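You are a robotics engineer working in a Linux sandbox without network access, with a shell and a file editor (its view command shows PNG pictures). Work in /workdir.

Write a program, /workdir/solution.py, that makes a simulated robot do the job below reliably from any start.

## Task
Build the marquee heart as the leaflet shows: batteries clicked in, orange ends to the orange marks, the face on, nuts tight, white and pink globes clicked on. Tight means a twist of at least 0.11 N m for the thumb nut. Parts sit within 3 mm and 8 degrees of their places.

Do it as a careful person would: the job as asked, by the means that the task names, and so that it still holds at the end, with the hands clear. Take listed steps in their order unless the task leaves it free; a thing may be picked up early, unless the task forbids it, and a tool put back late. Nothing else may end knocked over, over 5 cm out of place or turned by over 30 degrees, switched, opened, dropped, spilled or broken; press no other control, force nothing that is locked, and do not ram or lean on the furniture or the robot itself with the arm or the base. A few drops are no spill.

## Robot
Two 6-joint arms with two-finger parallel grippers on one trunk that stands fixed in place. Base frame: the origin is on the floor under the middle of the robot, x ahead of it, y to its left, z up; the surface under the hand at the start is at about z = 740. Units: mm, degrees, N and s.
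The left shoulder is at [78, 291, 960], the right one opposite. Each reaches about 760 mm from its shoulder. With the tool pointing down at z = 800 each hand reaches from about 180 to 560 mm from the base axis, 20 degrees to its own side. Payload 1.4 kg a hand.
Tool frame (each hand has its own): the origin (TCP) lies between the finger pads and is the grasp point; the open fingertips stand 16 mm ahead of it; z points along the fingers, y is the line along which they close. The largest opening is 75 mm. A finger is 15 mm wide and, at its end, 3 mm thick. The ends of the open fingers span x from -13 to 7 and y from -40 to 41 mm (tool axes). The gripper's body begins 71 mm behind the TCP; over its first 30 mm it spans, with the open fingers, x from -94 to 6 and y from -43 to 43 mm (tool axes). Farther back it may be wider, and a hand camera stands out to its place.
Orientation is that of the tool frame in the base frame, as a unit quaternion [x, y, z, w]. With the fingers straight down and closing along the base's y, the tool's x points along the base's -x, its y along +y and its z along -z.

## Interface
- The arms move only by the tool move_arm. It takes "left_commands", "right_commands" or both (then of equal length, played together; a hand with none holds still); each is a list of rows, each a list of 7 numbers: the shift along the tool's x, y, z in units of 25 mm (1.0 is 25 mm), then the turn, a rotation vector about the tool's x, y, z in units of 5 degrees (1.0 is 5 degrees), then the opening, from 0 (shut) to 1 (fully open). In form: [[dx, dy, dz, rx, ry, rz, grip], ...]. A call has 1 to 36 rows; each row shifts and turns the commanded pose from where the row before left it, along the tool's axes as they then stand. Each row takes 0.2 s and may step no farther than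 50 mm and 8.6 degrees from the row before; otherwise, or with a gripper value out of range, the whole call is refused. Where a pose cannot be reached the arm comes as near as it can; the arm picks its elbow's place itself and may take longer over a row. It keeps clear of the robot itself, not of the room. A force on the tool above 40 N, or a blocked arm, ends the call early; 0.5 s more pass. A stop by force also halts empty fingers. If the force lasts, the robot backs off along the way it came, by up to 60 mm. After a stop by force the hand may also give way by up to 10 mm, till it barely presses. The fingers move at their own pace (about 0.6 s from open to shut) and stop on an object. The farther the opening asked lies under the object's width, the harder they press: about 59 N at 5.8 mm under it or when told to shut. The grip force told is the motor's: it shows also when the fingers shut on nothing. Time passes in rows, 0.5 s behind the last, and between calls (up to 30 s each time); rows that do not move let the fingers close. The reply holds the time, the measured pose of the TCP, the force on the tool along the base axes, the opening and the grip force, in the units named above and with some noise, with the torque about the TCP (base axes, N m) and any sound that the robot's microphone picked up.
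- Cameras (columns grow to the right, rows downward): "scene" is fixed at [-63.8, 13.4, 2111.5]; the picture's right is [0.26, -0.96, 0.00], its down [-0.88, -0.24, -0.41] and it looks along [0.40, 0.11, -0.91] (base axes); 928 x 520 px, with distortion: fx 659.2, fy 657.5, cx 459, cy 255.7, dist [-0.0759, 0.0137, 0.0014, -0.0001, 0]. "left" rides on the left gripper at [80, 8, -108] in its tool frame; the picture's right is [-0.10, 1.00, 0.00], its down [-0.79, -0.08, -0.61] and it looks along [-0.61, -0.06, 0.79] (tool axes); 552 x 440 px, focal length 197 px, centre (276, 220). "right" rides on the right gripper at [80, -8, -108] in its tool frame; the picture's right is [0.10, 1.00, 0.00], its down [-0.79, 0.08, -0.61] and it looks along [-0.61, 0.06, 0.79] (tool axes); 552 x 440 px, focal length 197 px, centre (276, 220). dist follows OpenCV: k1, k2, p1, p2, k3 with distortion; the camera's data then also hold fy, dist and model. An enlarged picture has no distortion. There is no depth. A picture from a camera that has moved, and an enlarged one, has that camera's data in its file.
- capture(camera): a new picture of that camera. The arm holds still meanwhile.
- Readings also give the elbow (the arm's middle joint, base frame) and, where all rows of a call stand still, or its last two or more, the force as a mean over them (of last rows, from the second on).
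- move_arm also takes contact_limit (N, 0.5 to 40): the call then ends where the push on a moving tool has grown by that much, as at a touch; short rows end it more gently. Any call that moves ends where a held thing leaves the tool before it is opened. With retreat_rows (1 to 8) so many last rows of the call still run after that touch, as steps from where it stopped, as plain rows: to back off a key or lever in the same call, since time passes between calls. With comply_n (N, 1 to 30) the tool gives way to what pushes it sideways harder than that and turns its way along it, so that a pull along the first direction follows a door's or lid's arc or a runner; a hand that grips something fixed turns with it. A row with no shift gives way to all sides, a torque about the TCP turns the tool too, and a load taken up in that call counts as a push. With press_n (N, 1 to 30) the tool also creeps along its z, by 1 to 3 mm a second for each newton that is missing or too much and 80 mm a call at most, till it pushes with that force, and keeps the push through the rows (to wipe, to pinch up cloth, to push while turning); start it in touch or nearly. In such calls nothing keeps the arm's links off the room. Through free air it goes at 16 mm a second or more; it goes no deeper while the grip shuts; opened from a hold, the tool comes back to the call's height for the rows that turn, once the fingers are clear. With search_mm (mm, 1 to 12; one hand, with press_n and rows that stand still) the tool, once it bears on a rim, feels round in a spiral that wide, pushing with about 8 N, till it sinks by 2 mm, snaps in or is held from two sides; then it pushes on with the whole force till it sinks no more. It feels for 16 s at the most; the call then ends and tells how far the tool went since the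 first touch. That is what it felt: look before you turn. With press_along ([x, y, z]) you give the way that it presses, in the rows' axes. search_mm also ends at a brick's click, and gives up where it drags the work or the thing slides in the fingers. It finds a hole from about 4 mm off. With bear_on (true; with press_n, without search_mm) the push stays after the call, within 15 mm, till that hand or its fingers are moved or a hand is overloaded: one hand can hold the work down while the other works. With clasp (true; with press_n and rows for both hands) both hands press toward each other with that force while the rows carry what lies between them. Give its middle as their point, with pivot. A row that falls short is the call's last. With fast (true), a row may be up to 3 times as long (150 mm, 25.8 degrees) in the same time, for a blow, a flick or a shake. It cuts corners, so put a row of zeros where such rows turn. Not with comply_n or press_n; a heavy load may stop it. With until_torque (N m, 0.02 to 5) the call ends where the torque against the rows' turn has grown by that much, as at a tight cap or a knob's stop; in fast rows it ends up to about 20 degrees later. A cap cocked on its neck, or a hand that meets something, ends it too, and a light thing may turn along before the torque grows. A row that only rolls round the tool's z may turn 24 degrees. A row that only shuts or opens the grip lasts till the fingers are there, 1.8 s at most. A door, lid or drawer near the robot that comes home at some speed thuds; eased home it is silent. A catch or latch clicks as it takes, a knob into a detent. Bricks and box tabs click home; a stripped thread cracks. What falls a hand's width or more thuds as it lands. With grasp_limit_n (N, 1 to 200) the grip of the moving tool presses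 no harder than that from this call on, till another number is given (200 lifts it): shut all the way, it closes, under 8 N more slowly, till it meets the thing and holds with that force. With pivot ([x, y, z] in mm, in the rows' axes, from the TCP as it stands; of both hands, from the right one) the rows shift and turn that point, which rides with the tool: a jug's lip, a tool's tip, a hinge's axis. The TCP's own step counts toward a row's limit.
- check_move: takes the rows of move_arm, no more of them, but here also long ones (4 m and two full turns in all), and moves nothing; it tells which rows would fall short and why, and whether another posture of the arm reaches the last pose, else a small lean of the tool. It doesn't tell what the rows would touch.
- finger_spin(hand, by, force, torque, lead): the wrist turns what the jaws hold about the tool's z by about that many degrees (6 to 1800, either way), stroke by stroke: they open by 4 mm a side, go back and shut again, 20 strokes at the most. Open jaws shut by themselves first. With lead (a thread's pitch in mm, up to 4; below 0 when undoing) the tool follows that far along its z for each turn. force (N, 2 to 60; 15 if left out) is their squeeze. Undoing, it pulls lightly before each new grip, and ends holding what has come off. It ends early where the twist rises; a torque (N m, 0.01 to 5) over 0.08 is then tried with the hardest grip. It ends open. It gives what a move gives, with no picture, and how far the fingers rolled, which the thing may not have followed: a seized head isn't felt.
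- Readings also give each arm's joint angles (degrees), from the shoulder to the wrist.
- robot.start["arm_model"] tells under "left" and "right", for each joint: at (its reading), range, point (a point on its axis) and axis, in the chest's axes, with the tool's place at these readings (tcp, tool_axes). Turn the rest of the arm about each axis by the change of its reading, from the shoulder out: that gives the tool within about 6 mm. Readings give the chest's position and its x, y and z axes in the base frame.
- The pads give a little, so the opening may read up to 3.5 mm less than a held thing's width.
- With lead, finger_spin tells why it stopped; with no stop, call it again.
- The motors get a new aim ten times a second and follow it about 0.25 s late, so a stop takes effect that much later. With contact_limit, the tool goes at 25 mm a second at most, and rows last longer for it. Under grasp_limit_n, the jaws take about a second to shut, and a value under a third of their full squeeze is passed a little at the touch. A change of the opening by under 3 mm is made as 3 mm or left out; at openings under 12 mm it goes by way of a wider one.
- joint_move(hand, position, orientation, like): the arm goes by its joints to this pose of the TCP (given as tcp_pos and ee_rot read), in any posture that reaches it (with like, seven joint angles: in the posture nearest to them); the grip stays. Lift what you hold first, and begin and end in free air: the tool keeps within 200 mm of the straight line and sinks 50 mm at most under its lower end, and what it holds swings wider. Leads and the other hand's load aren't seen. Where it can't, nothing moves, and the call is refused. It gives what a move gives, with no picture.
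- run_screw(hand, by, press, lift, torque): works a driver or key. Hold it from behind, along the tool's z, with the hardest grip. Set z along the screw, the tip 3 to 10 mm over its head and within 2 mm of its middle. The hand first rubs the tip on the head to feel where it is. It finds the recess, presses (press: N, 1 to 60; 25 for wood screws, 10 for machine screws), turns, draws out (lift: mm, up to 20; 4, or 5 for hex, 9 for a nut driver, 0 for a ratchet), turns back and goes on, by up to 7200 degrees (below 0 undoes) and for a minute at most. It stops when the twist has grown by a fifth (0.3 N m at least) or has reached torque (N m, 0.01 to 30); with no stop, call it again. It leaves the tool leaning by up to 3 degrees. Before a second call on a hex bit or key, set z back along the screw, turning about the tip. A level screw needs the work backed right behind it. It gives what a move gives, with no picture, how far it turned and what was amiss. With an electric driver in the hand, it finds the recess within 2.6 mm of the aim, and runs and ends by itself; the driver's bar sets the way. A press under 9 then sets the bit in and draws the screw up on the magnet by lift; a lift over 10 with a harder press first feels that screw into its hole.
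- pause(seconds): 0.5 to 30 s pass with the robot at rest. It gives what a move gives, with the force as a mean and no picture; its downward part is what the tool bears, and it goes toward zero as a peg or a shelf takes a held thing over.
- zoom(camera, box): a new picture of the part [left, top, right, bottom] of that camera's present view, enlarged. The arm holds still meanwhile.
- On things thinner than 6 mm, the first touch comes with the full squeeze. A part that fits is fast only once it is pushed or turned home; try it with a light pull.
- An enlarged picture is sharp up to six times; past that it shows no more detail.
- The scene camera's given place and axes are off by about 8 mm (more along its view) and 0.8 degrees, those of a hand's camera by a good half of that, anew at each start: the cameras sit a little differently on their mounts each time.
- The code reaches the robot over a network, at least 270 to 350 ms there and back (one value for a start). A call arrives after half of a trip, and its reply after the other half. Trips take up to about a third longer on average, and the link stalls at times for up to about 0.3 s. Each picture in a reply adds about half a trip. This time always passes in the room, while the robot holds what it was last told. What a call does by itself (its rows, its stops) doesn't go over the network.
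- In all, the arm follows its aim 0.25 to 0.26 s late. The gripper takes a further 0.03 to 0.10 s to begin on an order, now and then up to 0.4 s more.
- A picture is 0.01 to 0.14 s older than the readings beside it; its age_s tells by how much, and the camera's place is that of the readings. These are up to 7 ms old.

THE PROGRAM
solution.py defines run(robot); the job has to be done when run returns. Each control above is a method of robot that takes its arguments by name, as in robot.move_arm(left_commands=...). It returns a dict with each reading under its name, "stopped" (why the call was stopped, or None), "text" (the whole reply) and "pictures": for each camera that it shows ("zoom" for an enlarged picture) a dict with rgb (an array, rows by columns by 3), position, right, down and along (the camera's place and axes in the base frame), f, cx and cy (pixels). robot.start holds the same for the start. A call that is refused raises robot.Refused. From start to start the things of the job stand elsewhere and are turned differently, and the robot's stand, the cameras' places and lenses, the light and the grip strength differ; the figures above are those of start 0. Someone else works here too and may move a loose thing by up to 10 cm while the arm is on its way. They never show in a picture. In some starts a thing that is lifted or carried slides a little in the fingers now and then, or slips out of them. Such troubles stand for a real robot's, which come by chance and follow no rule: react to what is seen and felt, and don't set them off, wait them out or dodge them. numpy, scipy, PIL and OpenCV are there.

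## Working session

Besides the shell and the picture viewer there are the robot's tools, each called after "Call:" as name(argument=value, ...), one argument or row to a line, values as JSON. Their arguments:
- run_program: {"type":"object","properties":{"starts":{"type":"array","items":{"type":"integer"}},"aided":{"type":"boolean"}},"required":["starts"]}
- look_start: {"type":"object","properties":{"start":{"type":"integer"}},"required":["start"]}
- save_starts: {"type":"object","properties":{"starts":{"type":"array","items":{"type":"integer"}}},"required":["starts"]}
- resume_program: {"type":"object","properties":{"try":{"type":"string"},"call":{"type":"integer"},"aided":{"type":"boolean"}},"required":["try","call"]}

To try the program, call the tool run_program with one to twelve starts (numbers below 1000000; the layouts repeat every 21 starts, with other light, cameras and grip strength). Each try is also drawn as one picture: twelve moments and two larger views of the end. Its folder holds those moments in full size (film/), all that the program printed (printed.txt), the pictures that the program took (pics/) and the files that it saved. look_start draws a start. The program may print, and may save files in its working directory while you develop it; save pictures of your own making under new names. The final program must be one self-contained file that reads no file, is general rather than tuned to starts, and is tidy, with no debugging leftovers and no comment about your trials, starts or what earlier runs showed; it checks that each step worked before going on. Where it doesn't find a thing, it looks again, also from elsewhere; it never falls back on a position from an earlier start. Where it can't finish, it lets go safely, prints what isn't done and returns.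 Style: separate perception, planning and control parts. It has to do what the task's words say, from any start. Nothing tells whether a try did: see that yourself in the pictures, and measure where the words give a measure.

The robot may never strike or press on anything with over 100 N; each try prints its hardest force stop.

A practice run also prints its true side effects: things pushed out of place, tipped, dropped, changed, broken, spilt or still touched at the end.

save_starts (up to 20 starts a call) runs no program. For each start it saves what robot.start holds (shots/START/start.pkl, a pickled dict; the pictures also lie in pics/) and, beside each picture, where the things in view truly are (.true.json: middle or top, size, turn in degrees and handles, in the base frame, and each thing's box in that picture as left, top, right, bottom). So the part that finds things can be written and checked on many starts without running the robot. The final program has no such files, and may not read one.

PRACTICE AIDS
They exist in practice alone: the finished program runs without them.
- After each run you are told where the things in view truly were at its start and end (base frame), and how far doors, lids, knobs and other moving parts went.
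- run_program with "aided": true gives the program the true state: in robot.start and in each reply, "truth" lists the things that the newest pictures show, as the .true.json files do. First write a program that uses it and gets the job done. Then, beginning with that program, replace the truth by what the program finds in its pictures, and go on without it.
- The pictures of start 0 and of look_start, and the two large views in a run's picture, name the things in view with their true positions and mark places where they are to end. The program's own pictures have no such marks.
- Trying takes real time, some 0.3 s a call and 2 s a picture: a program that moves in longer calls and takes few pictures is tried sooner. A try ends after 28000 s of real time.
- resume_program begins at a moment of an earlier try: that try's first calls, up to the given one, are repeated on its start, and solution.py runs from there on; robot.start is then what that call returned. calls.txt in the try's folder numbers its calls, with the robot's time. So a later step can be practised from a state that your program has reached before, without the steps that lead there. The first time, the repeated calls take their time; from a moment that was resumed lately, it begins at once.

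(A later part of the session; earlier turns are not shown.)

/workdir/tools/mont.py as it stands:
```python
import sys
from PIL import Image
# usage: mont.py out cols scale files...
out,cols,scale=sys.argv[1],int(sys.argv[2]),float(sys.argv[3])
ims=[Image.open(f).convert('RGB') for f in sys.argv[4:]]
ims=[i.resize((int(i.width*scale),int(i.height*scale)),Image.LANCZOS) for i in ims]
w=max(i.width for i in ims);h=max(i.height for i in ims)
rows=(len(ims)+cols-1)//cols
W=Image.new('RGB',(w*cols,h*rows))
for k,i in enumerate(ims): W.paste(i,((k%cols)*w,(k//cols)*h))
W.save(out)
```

```bash
cd /workdir; ls; ls src dev tools runs
```

```text
dev
pics
runs
shots
solution.py
src
start0
tools
dev:
e1.py
e2.py
e3.py
e4.py
e5.py
kin.py

runs:
003_start12
005_start12
006_start1
006_start10
006_start20
007_start12
008_start12
008_start4
009_start12

src:
10_geometry.py

tools:
mont.py
```

```bash
cd /workdir; cat src/10_geometry.py
```

```text
"""Builds the marquee heart: batteries, face, thumb nuts, white globes, pink globes.

Parts of this file: geometry and models, perception, planning, control, the job.
Lengths are in mm, angles in radians, and poses are 4 x 4 matrices in the base frame.
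"""
from dataclasses import dataclass, field
from itertools import product

import cv2
import numpy as np
from scipy import ndimage
from scipy.optimize import least_squares
from scipy.spatial.transform import Rotation

cv2.setNumThreads(1)

# ======================================================================================
# Geometry and models
# ======================================================================================

DEG = np.pi / 180
X, Y, Z = np.eye(3)
TABLE = 740.0


def length(v):
    return np.linalg.norm(v, axis=-1)


def unit(v):
    v = np.asarray(v, float)
    return v / np.maximum(length(v), 1e-9)[..., None]


def turn(vector):
    """Rotation matrices of rotation vectors."""
    vector = np.asarray(vector, float)
    return Rotation.from_rotvec(vector.reshape(-1, 3)).as_matrix().reshape(*vector.shape[:-1], 3, 3)


def about(axis, angle):
    return turn(np.asarray(angle, float)[..., None] * axis)


def turn_vector(rotation):
    return Rotation.from_matrix(rotation.reshape(-1, 3, 3)).as_rotvec().reshape(rotation.shape[:-1])


def angle_between(a, b):
    return np.arctan2(length(np.cross(a, b)), np.sum(a * b, -1))


def swing(a, b):
    """The shortest rotation that takes direction a to direction b."""
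    return about(unit(np.cross(a, b)), angle_between(a, b))


def frame(rotation=np.eye(3), position=(0, 0, 0)):
    position = np.asarray(position, float)
    pose = np.zeros(np.broadcast_shapes(rotation.shape[:-2], position.shape[:-1]) + (4, 4))
    pose[..., :3, :3], pose[..., :3, 3], pose[..., 3, 3] = rotation, position, 1
    return pose


def frame_along(axis, position):
    """A pose whose z is the given axis and whose y is level."""
    axis = unit(axis)
    side = unit(np.cross(Z, axis + 1e-6 * X))
    return frame(np.stack([np.cross(side, axis), side, axis], -1), position)


def rot(pose):
    return pose[..., :3, :3]


def pos(pose):
    return pose[..., :3, 3]


def axis_of(pose):
    return pose[..., :3, 2]


def yaw_of(pose):
    return np.arctan2(pose[..., 1, 0], pose[..., 0, 0])


def inverse(pose):
    back = np.swapaxes(rot(pose), -1, -2)
    return frame(back, -(back @ pos(pose)[..., None])[..., 0])


def shifted(pose, offset):
    return frame(rot(pose), pos(pose) + offset)


def nudged(pose, twist):
    """The pose shifted by twist[:3] and turned about its own origin by twist[3:]."""
    return frame(turn(twist[..., 3:]) @ rot(pose), pos(pose) + twist[..., :3])


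def twist_between(start, end):
    return np.concatenate([pos(end) - pos(start),
                           turn_vector(rot(end) @ np.swapaxes(rot(start), -1, -2))], -1)


def carry(pose, points):
    """Points given in a pose's own frame (or in each of many poses), in the outer frame."""
    points = np.asarray(points, float)
    if points.ndim == 1:
        return rot(pose) @ points + pos(pose)
    return points @ np.swapaxes(rot(pose), -1, -2) + pos(pose)[..., None, :]


def at_height(xy, z):
    xy = np.asarray(xy, float)[..., :2]
    return np.concatenate([xy, np.broadcast_to(z, xy.shape[:-1])[..., None]], -1)


def circle(count):
    angles = np.arange(count) * 2 * np.pi / count
    return np.c_[np.cos(angles), np.sin(angles)]


def lathe(*rings, centre=(0, 0), count=28):
    """Corner points of a convex solid of revolution with these (radius, z) rings."""
    return np.concatenate([at_height(circle(count) * r + centre, z) for r, z in rings])


def mirrored(half):
    """Completes the right half of a heart figure, listed from the tip to the notch."""
    return np.array(half + [(-x, y) for x, y in half[::-1] if x > 0])


def along_polygon(corners, spacing):
    """Points along an anticlockwise polygon, with its outward normals."""
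    points, normals = [], []
    for a, b in zip(corners, np.roll(corners, -1, 0)):
        count = max(1, round(length(b - a) / spacing))
        points += [a + (b - a) * (i + 0.5) / count for i in range(count)]
        normals += [unit([b[1] - a[1], a[0] - b[0]])] * count
    return np.array(points), np.array(normals)


# The kit. Box and face have their origin in the middle of the underside and the tip toward -y.
OUTLINE = mirrored([(4.0, -107.5), (108.8, 3.8), (116.2, 20.9), (118.3, 40.0), (116.0, 59.0),
                    (106.8, 78.0), (91.8, 93.0), (75.6, 100.9), (53.5, 105.3), (31.5, 102.4),
                    (11.8, 92.0), (0.0, 78.8)])
POSTS = mirrored([(0.0, -74.48), (30.51, -41.69), (61.04, -8.79), (88.48, 26.2), (78.62, 67.28),
                  (36.99, 74.48), (0.0, 51.9)])
STUDS = np.array([(0.0, -33.19), (52.05, 32.99), (-52.05, 32.99)])
HOLDERS = np.array([(0.0, -8.3), (0.0, 27.7)])
BOX_WALL, BOX_FLOOR, BOX_HEIGHT = 4.0, 3.0, 24.0
FACE_WALL, FACE_PLATE, FACE_HEIGHT = 4.0, 3.0, 18.0
DECK = BOX_HEIGHT + FACE_PLATE
POST_RADIUS, POST_SHOULDER, LED_RADIUS, LED_TOP = 4.5, 33.5, 2.6, 37.0
STUD_RADIUS, STUD_TOP = 3.0, 35.0
POST_HOLE, STUD_HOLE = 5.1, 3.5
HOLDER_TOP, HOLDER_END = 15.5, 27.5

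# Loose parts have their z along their axis: a globe's from the neck to the ball (origin in the
# middle of the ball), a battery's toward its orange end.
BALL, NECK_RADIUS, NECK_END = 12.0, 7.2, 20.0
NUT_RADIUS, NUT_HALF = 10.0, 6.5
CELL_RADIUS, CELL_HALF = 7.1, 24.8
BOARD_HEIGHT, PEG_HEIGHT = 8.0, 6.0

# The hand, in the tool frame.
FULL_OPENING = 75.0
TOOL_DOWN = np.diag([-1.0, 1.0, -1.0])


def finger_section(z):
    """A finger's least x and its thickness at this z."""
    return -4.5 - 0.85 * (16 - z), np.interp(z, (-54, -10, 16), (23, 7, 3))


def hand_solids(opening):
    """Corner points of the convex pieces of the hand that its own camera can see."""
    solids = [np.array(list(product((-94, 8), (-47, 47), (-63, -95))), float),
              np.array(list(product((-74, -14), (-30, 30), (-90, -150))), float)]
    for side, span in product((-1, 1), ((16, -10), (-10, -54, -70))):
        corners = []
        for z in span:
            back, thick = finger_section(z)
            corners += product((back, 6), (side * opening / 2, side * (opening / 2 + thick)), [z])
        solids.append(np.array(corners))
    return solids


class ArmModel:
    """Kinematics of one arm, with the errors of its readings and of its camera's mount.

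    Joints: base, shoulder, elbow, wrist pitch, wrist yaw, roll.
    """

    LOW = np.array([-120, -88, 2, -88, -88, -118]) * DEG
    HIGH = np.array([120, 118, 175, 88, 88, 118]) * DEG
    BACKLASH = np.array([0.13, 0.04, 0.01, 0.02, 0.05, 0.03]) * DEG
    SAG = np.array([0, 0.1, 0.04, 0.55, 0.6, 0]) * DEG  # per N m of gravity
    LINKS = np.array([(20, 0, 0), (0, 0, 264), (-60, 0, 245), (0, 0, 74), (0, 0, 0), (44, 0, 166.3)])
    AXES = np.array([Z, Y, Y, Y, -X, Z])
    MASSES = ((1, 1.4, (0, 0, 132)), (2, 1.0, (-30, 0, 122)), (3, 0.47, (0, 0, 37)),
              (4, 1.1, (0, 0, 59)))  # link, kg, centre
    # Expected size of the errors: joint zeros, sag, camera shift, camera turn, base shift.
    SPREAD = np.r_[[2.0 * DEG] * 6, np.array([0.05, 0.05, 0.15, 0.4]) * DEG, [7.0] * 3,
                   [0.45 * DEG] * 3, 0.5, 0.5, 2.0]

    def __init__(self, hand, start):
        self.hand = hand
        self.sign = 1 if hand == "left" else -1
        points = np.array(start["arm_model"][hand]["point"])
        self.nominal_base = np.round(start["chest position"]) + at_height(points[0], points[1][2])
        picture = start["pictures"][hand]
        self.errors = np.zeros(len(self.SPREAD))
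        self.nominal_mount = inverse(self.read_pose(start)) @ camera_pose(picture)

    @property
    def base(self):
        return self.nominal_base + self.errors[16:19]

    @property
    def mount(self):
        return nudged(self.nominal_mount, self.errors[10:16])

    def chain(self, q, base):
        """Place and rotation of each link, and the pose of the tool."""
        place, rotation = np.broadcast_to(base, q.shape[:-1] + (3,)), np.eye(3)
        turns = turn(q[..., None] * self.AXES)
        places, rotations = [], []
        for i, link in enumerate(self.LINKS):
            rotation = rotation @ turns[..., i, :, :]
            places.append(place)
            rotations.append(rotation)
            place = place + rotation @ link
        return np.stack(places, -2), np.stack(rotations, -3), frame(rotation, place)

    def forward(self, q):
        return self.chain(q, self.base)[2]

    def jacobian(self, q, point):
        places, rotations, _ = self.chain(q, self.base)
        axes = (rotations @ self.AXES[..., None])[..., 0]
        return np.r_[np.cross(axes, point - places).T, axes.T]

    def solve(self, pose):
        """Joint angles for tool poses (NaN where out of reach)."""
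        wrist = carry(pose, -self.LINKS[5]) - self.base
        heading = np.arctan2(wrist[..., 1], wrist[..., 0])
        local = about(Z, -heading) @ rot(pose)
        yaw = np.arcsin(np.clip(local[..., 1, 2], -1, 1))
        pitch = np.arctan2(local[..., 0, 2], local[..., 2, 2]) % (2 * np.pi)
        roll = np.arctan2(local[..., 1, 0], local[..., 1, 1])
        out = length(wrist[..., :2]) - self.LINKS[0, 0] - self.LINKS[3, 2] * np.sin(pitch)
        up = wrist[..., 2] - self.LINKS[3, 2] * np.cos(pitch)
        upper, fore = length(self.LINKS[1:3])
        with np.errstate(invalid="ignore"):
            bend = np.arccos((out ** 2 + up ** 2 - upper ** 2 - fore ** 2) / (2 * upper * fore))
        shoulder = np.arctan2(out, up) - np.arctan2(fore * np.sin(bend), upper + fore * np.cos(bend))
        elbow = bend - np.arctan2(self.LINKS[2, 0], self.LINKS[2, 2])
        return np.stack([heading, shoulder, elbow, pitch - shoulder - elbow, yaw, roll], -1)

    def leeway(self, pose):
        """Degrees left to the nearest joint limit or to the stretched arm; below 0 if out of reach."""
        q = self.solve(pose) - self.errors[:6]
        room = np.minimum(q - self.LOW, self.HIGH - q) / DEG
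        room[..., 2] = np.minimum(room[..., 2], (q[..., 2] / DEG - 22) / 2)
        return np.nan_to_num(room.min(-1), nan=-99.0)

    def deviation(self, q, slack):
        """True minus read joint angles. slack (-1 to 1) is the side of the backlash taken up."""
        places, rotations, _ = self.chain(q, self.base)
        axes = (rotations @ self.AXES[..., None])[..., 0]
        torque = np.zeros(q.shape)
        for link, mass, centre in self.MASSES:
            lever = (places[..., link, :] + rotations[..., link, :, :] @ centre)[..., None, :] - places
            moment = lever[..., 0] * axes[..., 1] - lever[..., 1] * axes[..., 0]
            torque += 9.81e-3 * mass * moment * (np.arange(6) <= link)
        sag = self.SAG + np.r_[0, self.errors[6:10], 0]
        return self.errors[:6] + sag * torque - self.BACKLASH * slack

    def true_pose(self, q, slack):
        return self.forward(q + self.deviation(q, slack))

    def read_pose(self, reply):
        rotation = Rotation.from_quat(reply[self.hand + "_ee_rot"]).as_matrix()
        return frame(rotation, reply[self.hand + "_tcp_pos"])

    def read_joints(self, reply):
        """Joint angles from all the rounded readings together."""
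        told = np.array(reply[self.hand + "_joint angles"])
        q = np.array([-self.sign * told[0], told[1], told[3], told[4],
                      self.sign * (told[5] - 90), -self.sign * told[6]]) * DEG
        places, _, tool = self.chain(q, self.nominal_base)
        elbow = self.jacobian(q, places[2])[:3] * (np.arange(6) < 2)
        slopes = np.r_[self.jacobian(q, pos(tool)), elbow, np.eye(6)]
        misses = np.r_[twist_between(tool, self.read_pose(reply)),
                       reply[self.hand + "_elbow"] - places[2], np.zeros(6)]
        noise = np.repeat([0.1, 0.04 * DEG, 0.1, 0.04 * DEG, 0.04 * DEG], 3)
        return q + np.linalg.lstsq(slopes / noise[:, None], misses / noise, rcond=None)[0]


def camera_pose(picture):
    axes = np.array([picture["right"], picture["down"], picture["along"]], float).T
    return frame(Rotation.from_matrix(axes).as_matrix(), picture["position"])
```

```bash
cd /workdir; cat dev/kin.py; wc -l dev/*.py
```

```text
import numpy as np, cv2, pickle, json, os, time
from scipy.spatial.transform import Rotation as Rot
from scipy.optimize import least_squares
np.set_printoptions(precision=2,suppress=True,linewidth=200)
SIDE={'left':1,'right':-1}
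def rx(a): c,s=np.cos(a),np.sin(a); return np.array([[1,0,0],[0,c,-s],[0,s,c]])
def ry(a): c,s=np.cos(a),np.sin(a); return np.array([[c,0,s],[0,1,0],[-s,0,c]])
def rz(a): c,s=np.cos(a),np.sin(a); return np.array([[c,-s,0],[s,c,0],[0,0,1]])
def rv(v): return Rot.from_rotvec(v).as_matrix()
def vr(R): return Rot.from_matrix(R).as_rotvec()
rad=np.radians; deg=np.degrees
T0=np.array([[0,0,1],[0,1,0],[-1,0,0.]])
DOWN=np.diag([-1.,1,-1])
def joints(hand,q):
    s=SIDE[hand]; q=np.array(q)
    return rad([-s*q[0],q[1],q[3],q[4],s*(q[5]-90),-s*q[6]])
def fk(hand,q,full=False):
    p0=np.array([60,300*SIDE[hand],960.]); R1=rz(q[0]); p1=p0+R1@[20,0,0]
    R2=R1@ry(q[1]); p2=p1+R2@[0,0,264]
    R3=R2@ry(q[2]-np.pi/2); p3=p2+R3@[245,0,60]
    R4=R3@ry(q[3]); p4=p3+R4@[74,0,0]
    R5=R4@rz(q[4]); R6=R5@rx(q[5]); p=p4+R6@[166.3,0,-44]
    if full: return p,R6@T0,np.array([p0,p1,p2,p3,p4,p4]),np.array([[0,0,1],R1[:,1],R1[:,1],R1[:,1],R4[:,2],R5[:,0]])
    return p,R6@T0
def ik(hand,p,R):
    w=np.array(p)-44*R[:,0]-166.3*R[:,2]-[60,300*SIDE[hand],960]
    a=np.arctan2(w[1],w[0]); L=rz(-a)@R@T0.T
    e=np.arcsin(np.clip(L[1,0],-1,1)); pitch=np.arctan2(-L[2,0],L[0,0]); 
    if pitch<-np.pi/2: pitch+=2*np.pi
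    f=np.arctan2(-L[1,2],L[1,1])
    r=np.hypot(w[0],w[1])-20-74*np.cos(pitch); z=w[2]+74*np.sin(pitch)
    l2=np.hypot(245,60); cc=(r*r+z*z-264**2-l2**2)/(2*264*l2)
    if abs(cc)>1: return None
    bend=np.arccos(cc); b=np.arctan2(r,z)-np.arctan2(l2*np.sin(bend),264+l2*cc)
    c=bend+np.arctan2(60,245); d=pitch+np.pi/2-b-c
    return np.array([a,b,c,d,e,f])
LO=rad([-140,-88,2,-88,-88,-118]); HI=rad([140,118,175,88,88,118])
def ok(hand,p,R,m=2):
    q=ik(hand,p,R); return q is not None and (q>LO+rad(m)).all() and (q<HI-rad(m)).all()
def pose(r,h): return np.array(r[h+'_tcp_pos']),Rot.from_quat(r[h+'_ee_rot']).as_matrix()
def camR(p): return np.array([p['right'],p['down'],p['along']],float).T
class Log:
    def __init__(s,robot): s.r=robot; s.start=robot.start; s.Refused=robot.Refused; s.log=[]; s.tag=None; s.add('start',{},robot.start)
    def add(s,n,k,r):
        d=dict(r); d['pictures']={c:{a:b for a,b in p.items() if a!='rgb'} for c,p in (r.get('pictures') or {}).items()}
        s.log.append((n,k,d,s.tag,time.time()))
    def __getattr__(s,n):
        def f(**k):
            r=getattr(s.r,n)(**k); s.add(n,k,r); return r
        return f
    def save(s): pickle.dump(s.log,open('log.pkl','wb'))
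class Arm:
    def __init__(s,robot,h):
        s.robot=robot; s.h=h; s.p,s.R=pose(robot.start,h); s.cp,s.cR=s.p.copy(),s.R.copy(); s.g=1.0; s.last=robot.start
    def rows(s,p,R,step=30,turn=8):
        w=vr(s.cR.T@R); n=int(max(1,np.ceil(np.linalg.norm(p-s.cp)/step),np.ceil(deg(np.linalg.norm(w))/turn)))
        out=[]; d=(p-s.cp)/n; Rc=s.cR
        for i in range(n):
            out.append([*map(float,Rc.T@d/25),*map(float,deg(w/n)/5),float(s.g)]); Rc=Rc@rv(w/n)
        return out
    def call(s,rows,**k):
        for i in range(0,len(rows),36):
            r=s.robot.move_arm(**{s.h+'_commands':rows[i:i+36]},**k); s.take(r)
            if r['stopped']: print('STOP',r['stopped']); break
        return r
    def take(s,r):
        s.last=r; s.p,s.R=pose(r,s.h); s.q=joints(s.h,r[s.h+'_joint angles']); s.w=r[s.h+'_grip_width']; s.F=np.array(r[s.h+'_ft_force'])
    def go(s,p,R=None,g=None,step=30,turn=8,hold=0,**k):
        p=np.array(p,float); R=s.cR if R is None else R
        if g is not None: s.g=g
        r=s.call(s.rows(p,R,step,turn)+[[0,0,0,0,0,0,float(s.g)]]*hold,**k); s.cp,s.cR=p,R; return r
    def err(s):
        qc=ik(s.h,s.cp,s.cR)
        return f"t={s.last['time']:.1f} dp={s.p-s.cp} dr={deg(vr(s.R@s.cR.T))} dq={deg(s.q-qc) if qc is not None else None} F={s.F}"
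def fuse(r,h):
    q=joints(h,r[h+'_joint angles']); p,R=pose(r,h)
    P,Q,J,A=fk(h,q,True)
    Jp=np.cross(A,P-J).T; Je=np.cross(A,J[2]-J).T*[1,1,0,0,0,0]
    M=np.r_[Jp/.1,A.T/rad(.04),np.eye(6)/rad(.04),Je/.1]
    e=np.r_[(p-P)/.1,vr(R@Q.T)/rad(.04),np.zeros(6),(r[h+'_elbow']-J[2])/.1]
    return q+np.linalg.lstsq(M,e,rcond=None)[0]
   19 dev/e1.py
   22 dev/e2.py
   49 dev/e3.py
   38 dev/e4.py
   34 dev/e5.py
   81 dev/kin.py
  243 total
```

```bash
cd /workdir; ls runs/007_start12 runs/003_start12 runs/006_start1 | head -120; cat dev/e3.py
```

```text
runs/003_start12:
bat.png
box.png
calls.txt
face.png
film
film.png
leaf1.png
leaf2.png
leaf3.png
leaf4.png
pics
printed.txt
solution.py
tray.png

runs/006_start1:
calls.txt
film
film.png
log.pkl
pics
printed.txt
solution.py

runs/007_start12:
bat0.png
bat1.png
box0.png
box1.png
box2.png
box3.png
box4.png
box5.png
box6.png
box7.png
calls.txt
film
film.png
front0.32.png
front0.png
front1.png
front_all.png
glob0.png
glob1.png
log.pkl
nut0.png
nut1.png
peg0.png
peg1.png
pics
pink0.png
pink1.png
printed.txt
side0.32.png
side0.png
side1.png
side_all.png
solution.py
tips0.32.png
tips0.png
tips1.png
def run(robot):
    robot=Log(robot)
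    try: main(robot)
    finally: robot.save()
from PIL import Image
def sproj(c,P):
    X=(np.array(P)-c['position'])@camR(c); n=X[:2]/X[2]; r2=n@n; k=c['dist']
    return n*(1+k[0]*r2+k[1]*r2*r2)*[c['f'],c['fy']]+[c['cx'],c['cy']]
def jgo(A,p,R,g=None):
    q0=ik(A.h,A.cp,A.cR); q1=ik(A.h,np.array(p,float),R); assert ok(A.h,np.array(p,float),R),(p,q1)
    if g is not None: A.g=g
    n=int(abs(q1-q0).sum()/rad(5))+1; rows=[]
    P=[fk(A.h,q0+(q1-q0)*s) for s in np.linspace(0,1,200)]; i=0
    while i<199:
        j=i+1
        while j<199 and np.linalg.norm(P[j+1][0]-P[i][0])<45 and deg(np.linalg.norm(vr(P[i][1].T@P[j+1][1])))<8.4: j+=1
        rows+=A.rows(*P[j],step=50,turn=8.6); A.cp,A.cR=P[j]; i=j
    A.call(rows)
def main(robot):
    L=Arm(robot,'left'); Rr=Arm(robot,'right'); sc=robot.start['pictures']['scene']
    def z(name,cam,box):
        robot.tag=name; r=robot.zoom(camera=cam,box=[int(b) for b in box]); Image.fromarray(r['pictures']['zoom']['rgb']).save(name+'.png'); robot.tag=None
    def sz(name,P,h):
        u=sproj(sc,P); z(name,'scene',[u[0]-h*1.79,u[1]-h,u[0]+h*1.79,u[1]+h])
    p=np.array([420,-120,1000.]); v=(p-sc['position']); v/=np.linalg.norm(v)
    zz=np.array([0,-1,0.]); zz-=v*(v@zz); zz/=np.linalg.norm(zz)
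    Ra=np.c_[np.cross(v,zz),v,zz]; Rb=np.c_[v,np.cross(zz,v),zz]
    for nm,R in (('side',Ra),('front',Rb)):
        for g in (1,0.32,0):
            jgo(L,p,R,g); L.go(L.cp,hold=3); sz(f'{nm}{g}',p-zz*40,45)
            if g==1: sz(f'{nm}_all',p-zz*110,100)
            if nm=='front': z(f'tips{g}','left',[184,147,368,293])
    jgo(L,[420,150,900],DOWN,1)
    c=np.array([512,153,760.]); k=0
    for tilt,az,roll,h in ((0,0,0,210),(0,0,80,210),(0,0,-100,210),(25,0,0,190),(25,90,0,190),(25,-90,0,190),(20,180,0,190),(35,60,70,200),(35,-80,-90,200),(25,-60,60,200)):
        t=rad(tilt); a=rad(az); R=rv([t*np.sin(a),-t*np.cos(a),0])@rz(rad(roll))@DOWN
        look=R@np.array([-0.4,0,0.92]); p=c-look*h-R@[80,8,-108]; p[2]=max(p[2],835)
        if not ok('left',p,R): print('no',tilt,az,roll); continue
        jgo(L,p,R); L.go(L.cp); z(f'box{k}','left',[138,40,414,260]); k+=1
    jgo(L,[400,300,880],DOWN)
    for nm,c,t in (('glob',[495,-305,752],10),('nut',[370,-305,745],15),('bat',[386,-75,755],10),('peg',[461,-207,760],20),('pink',[369,-236,760],0)):
        c=np.array(c,float); az=np.arctan2(c[1]+300,c[0]-60)
        for k,roll in enumerate((0,80)):
            R=rz(az+rad(roll))@ry(-rad(t))@DOWN; p=c-R@[-20,0,62]
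            jgo(Rr,p,R); z(f'{nm}{k}','right',[184,120,368,266])
    robot.tag='fr'
    q=ik('left',L.cp,L.cR)
    for s in [0.15]*14+[-0.15]*20+[0.3]*10:
        q=q+rad(s); L.go(*fk('left',q)); robot.log[-1][1]['qc']=q
```

View /workdir/start0/pics/000_scene.png

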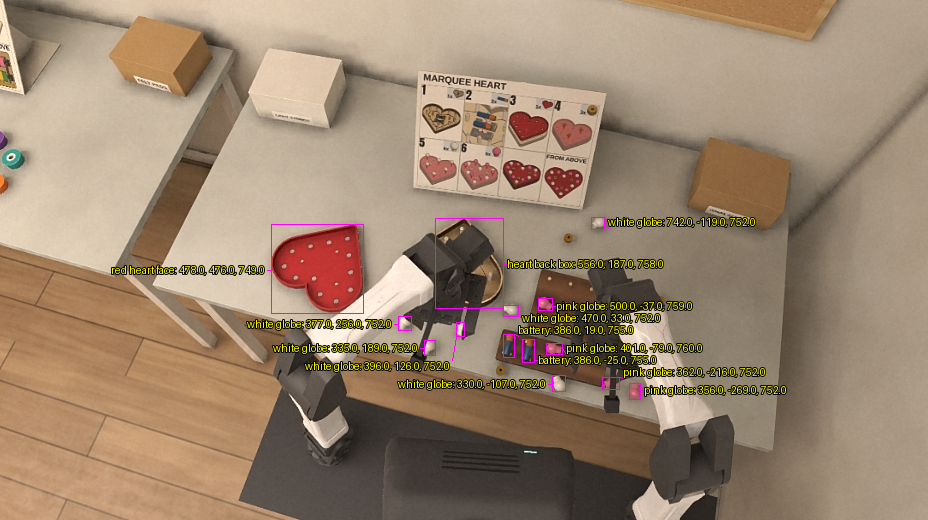

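```bash
cd /workdir; python tools/mont.py /tmp/m1.png 3 1.0 runs/007_start12/{box0,box3,box6,glob0,nut0,nut1,bat0,peg0,pink1}.png; python tools/mont.py /tmp/m2.png 2 0.8 runs/003_start12/{leaf1,leaf2,leaf3,leaf4,face,tray}.png
```

```text
(no output)
```

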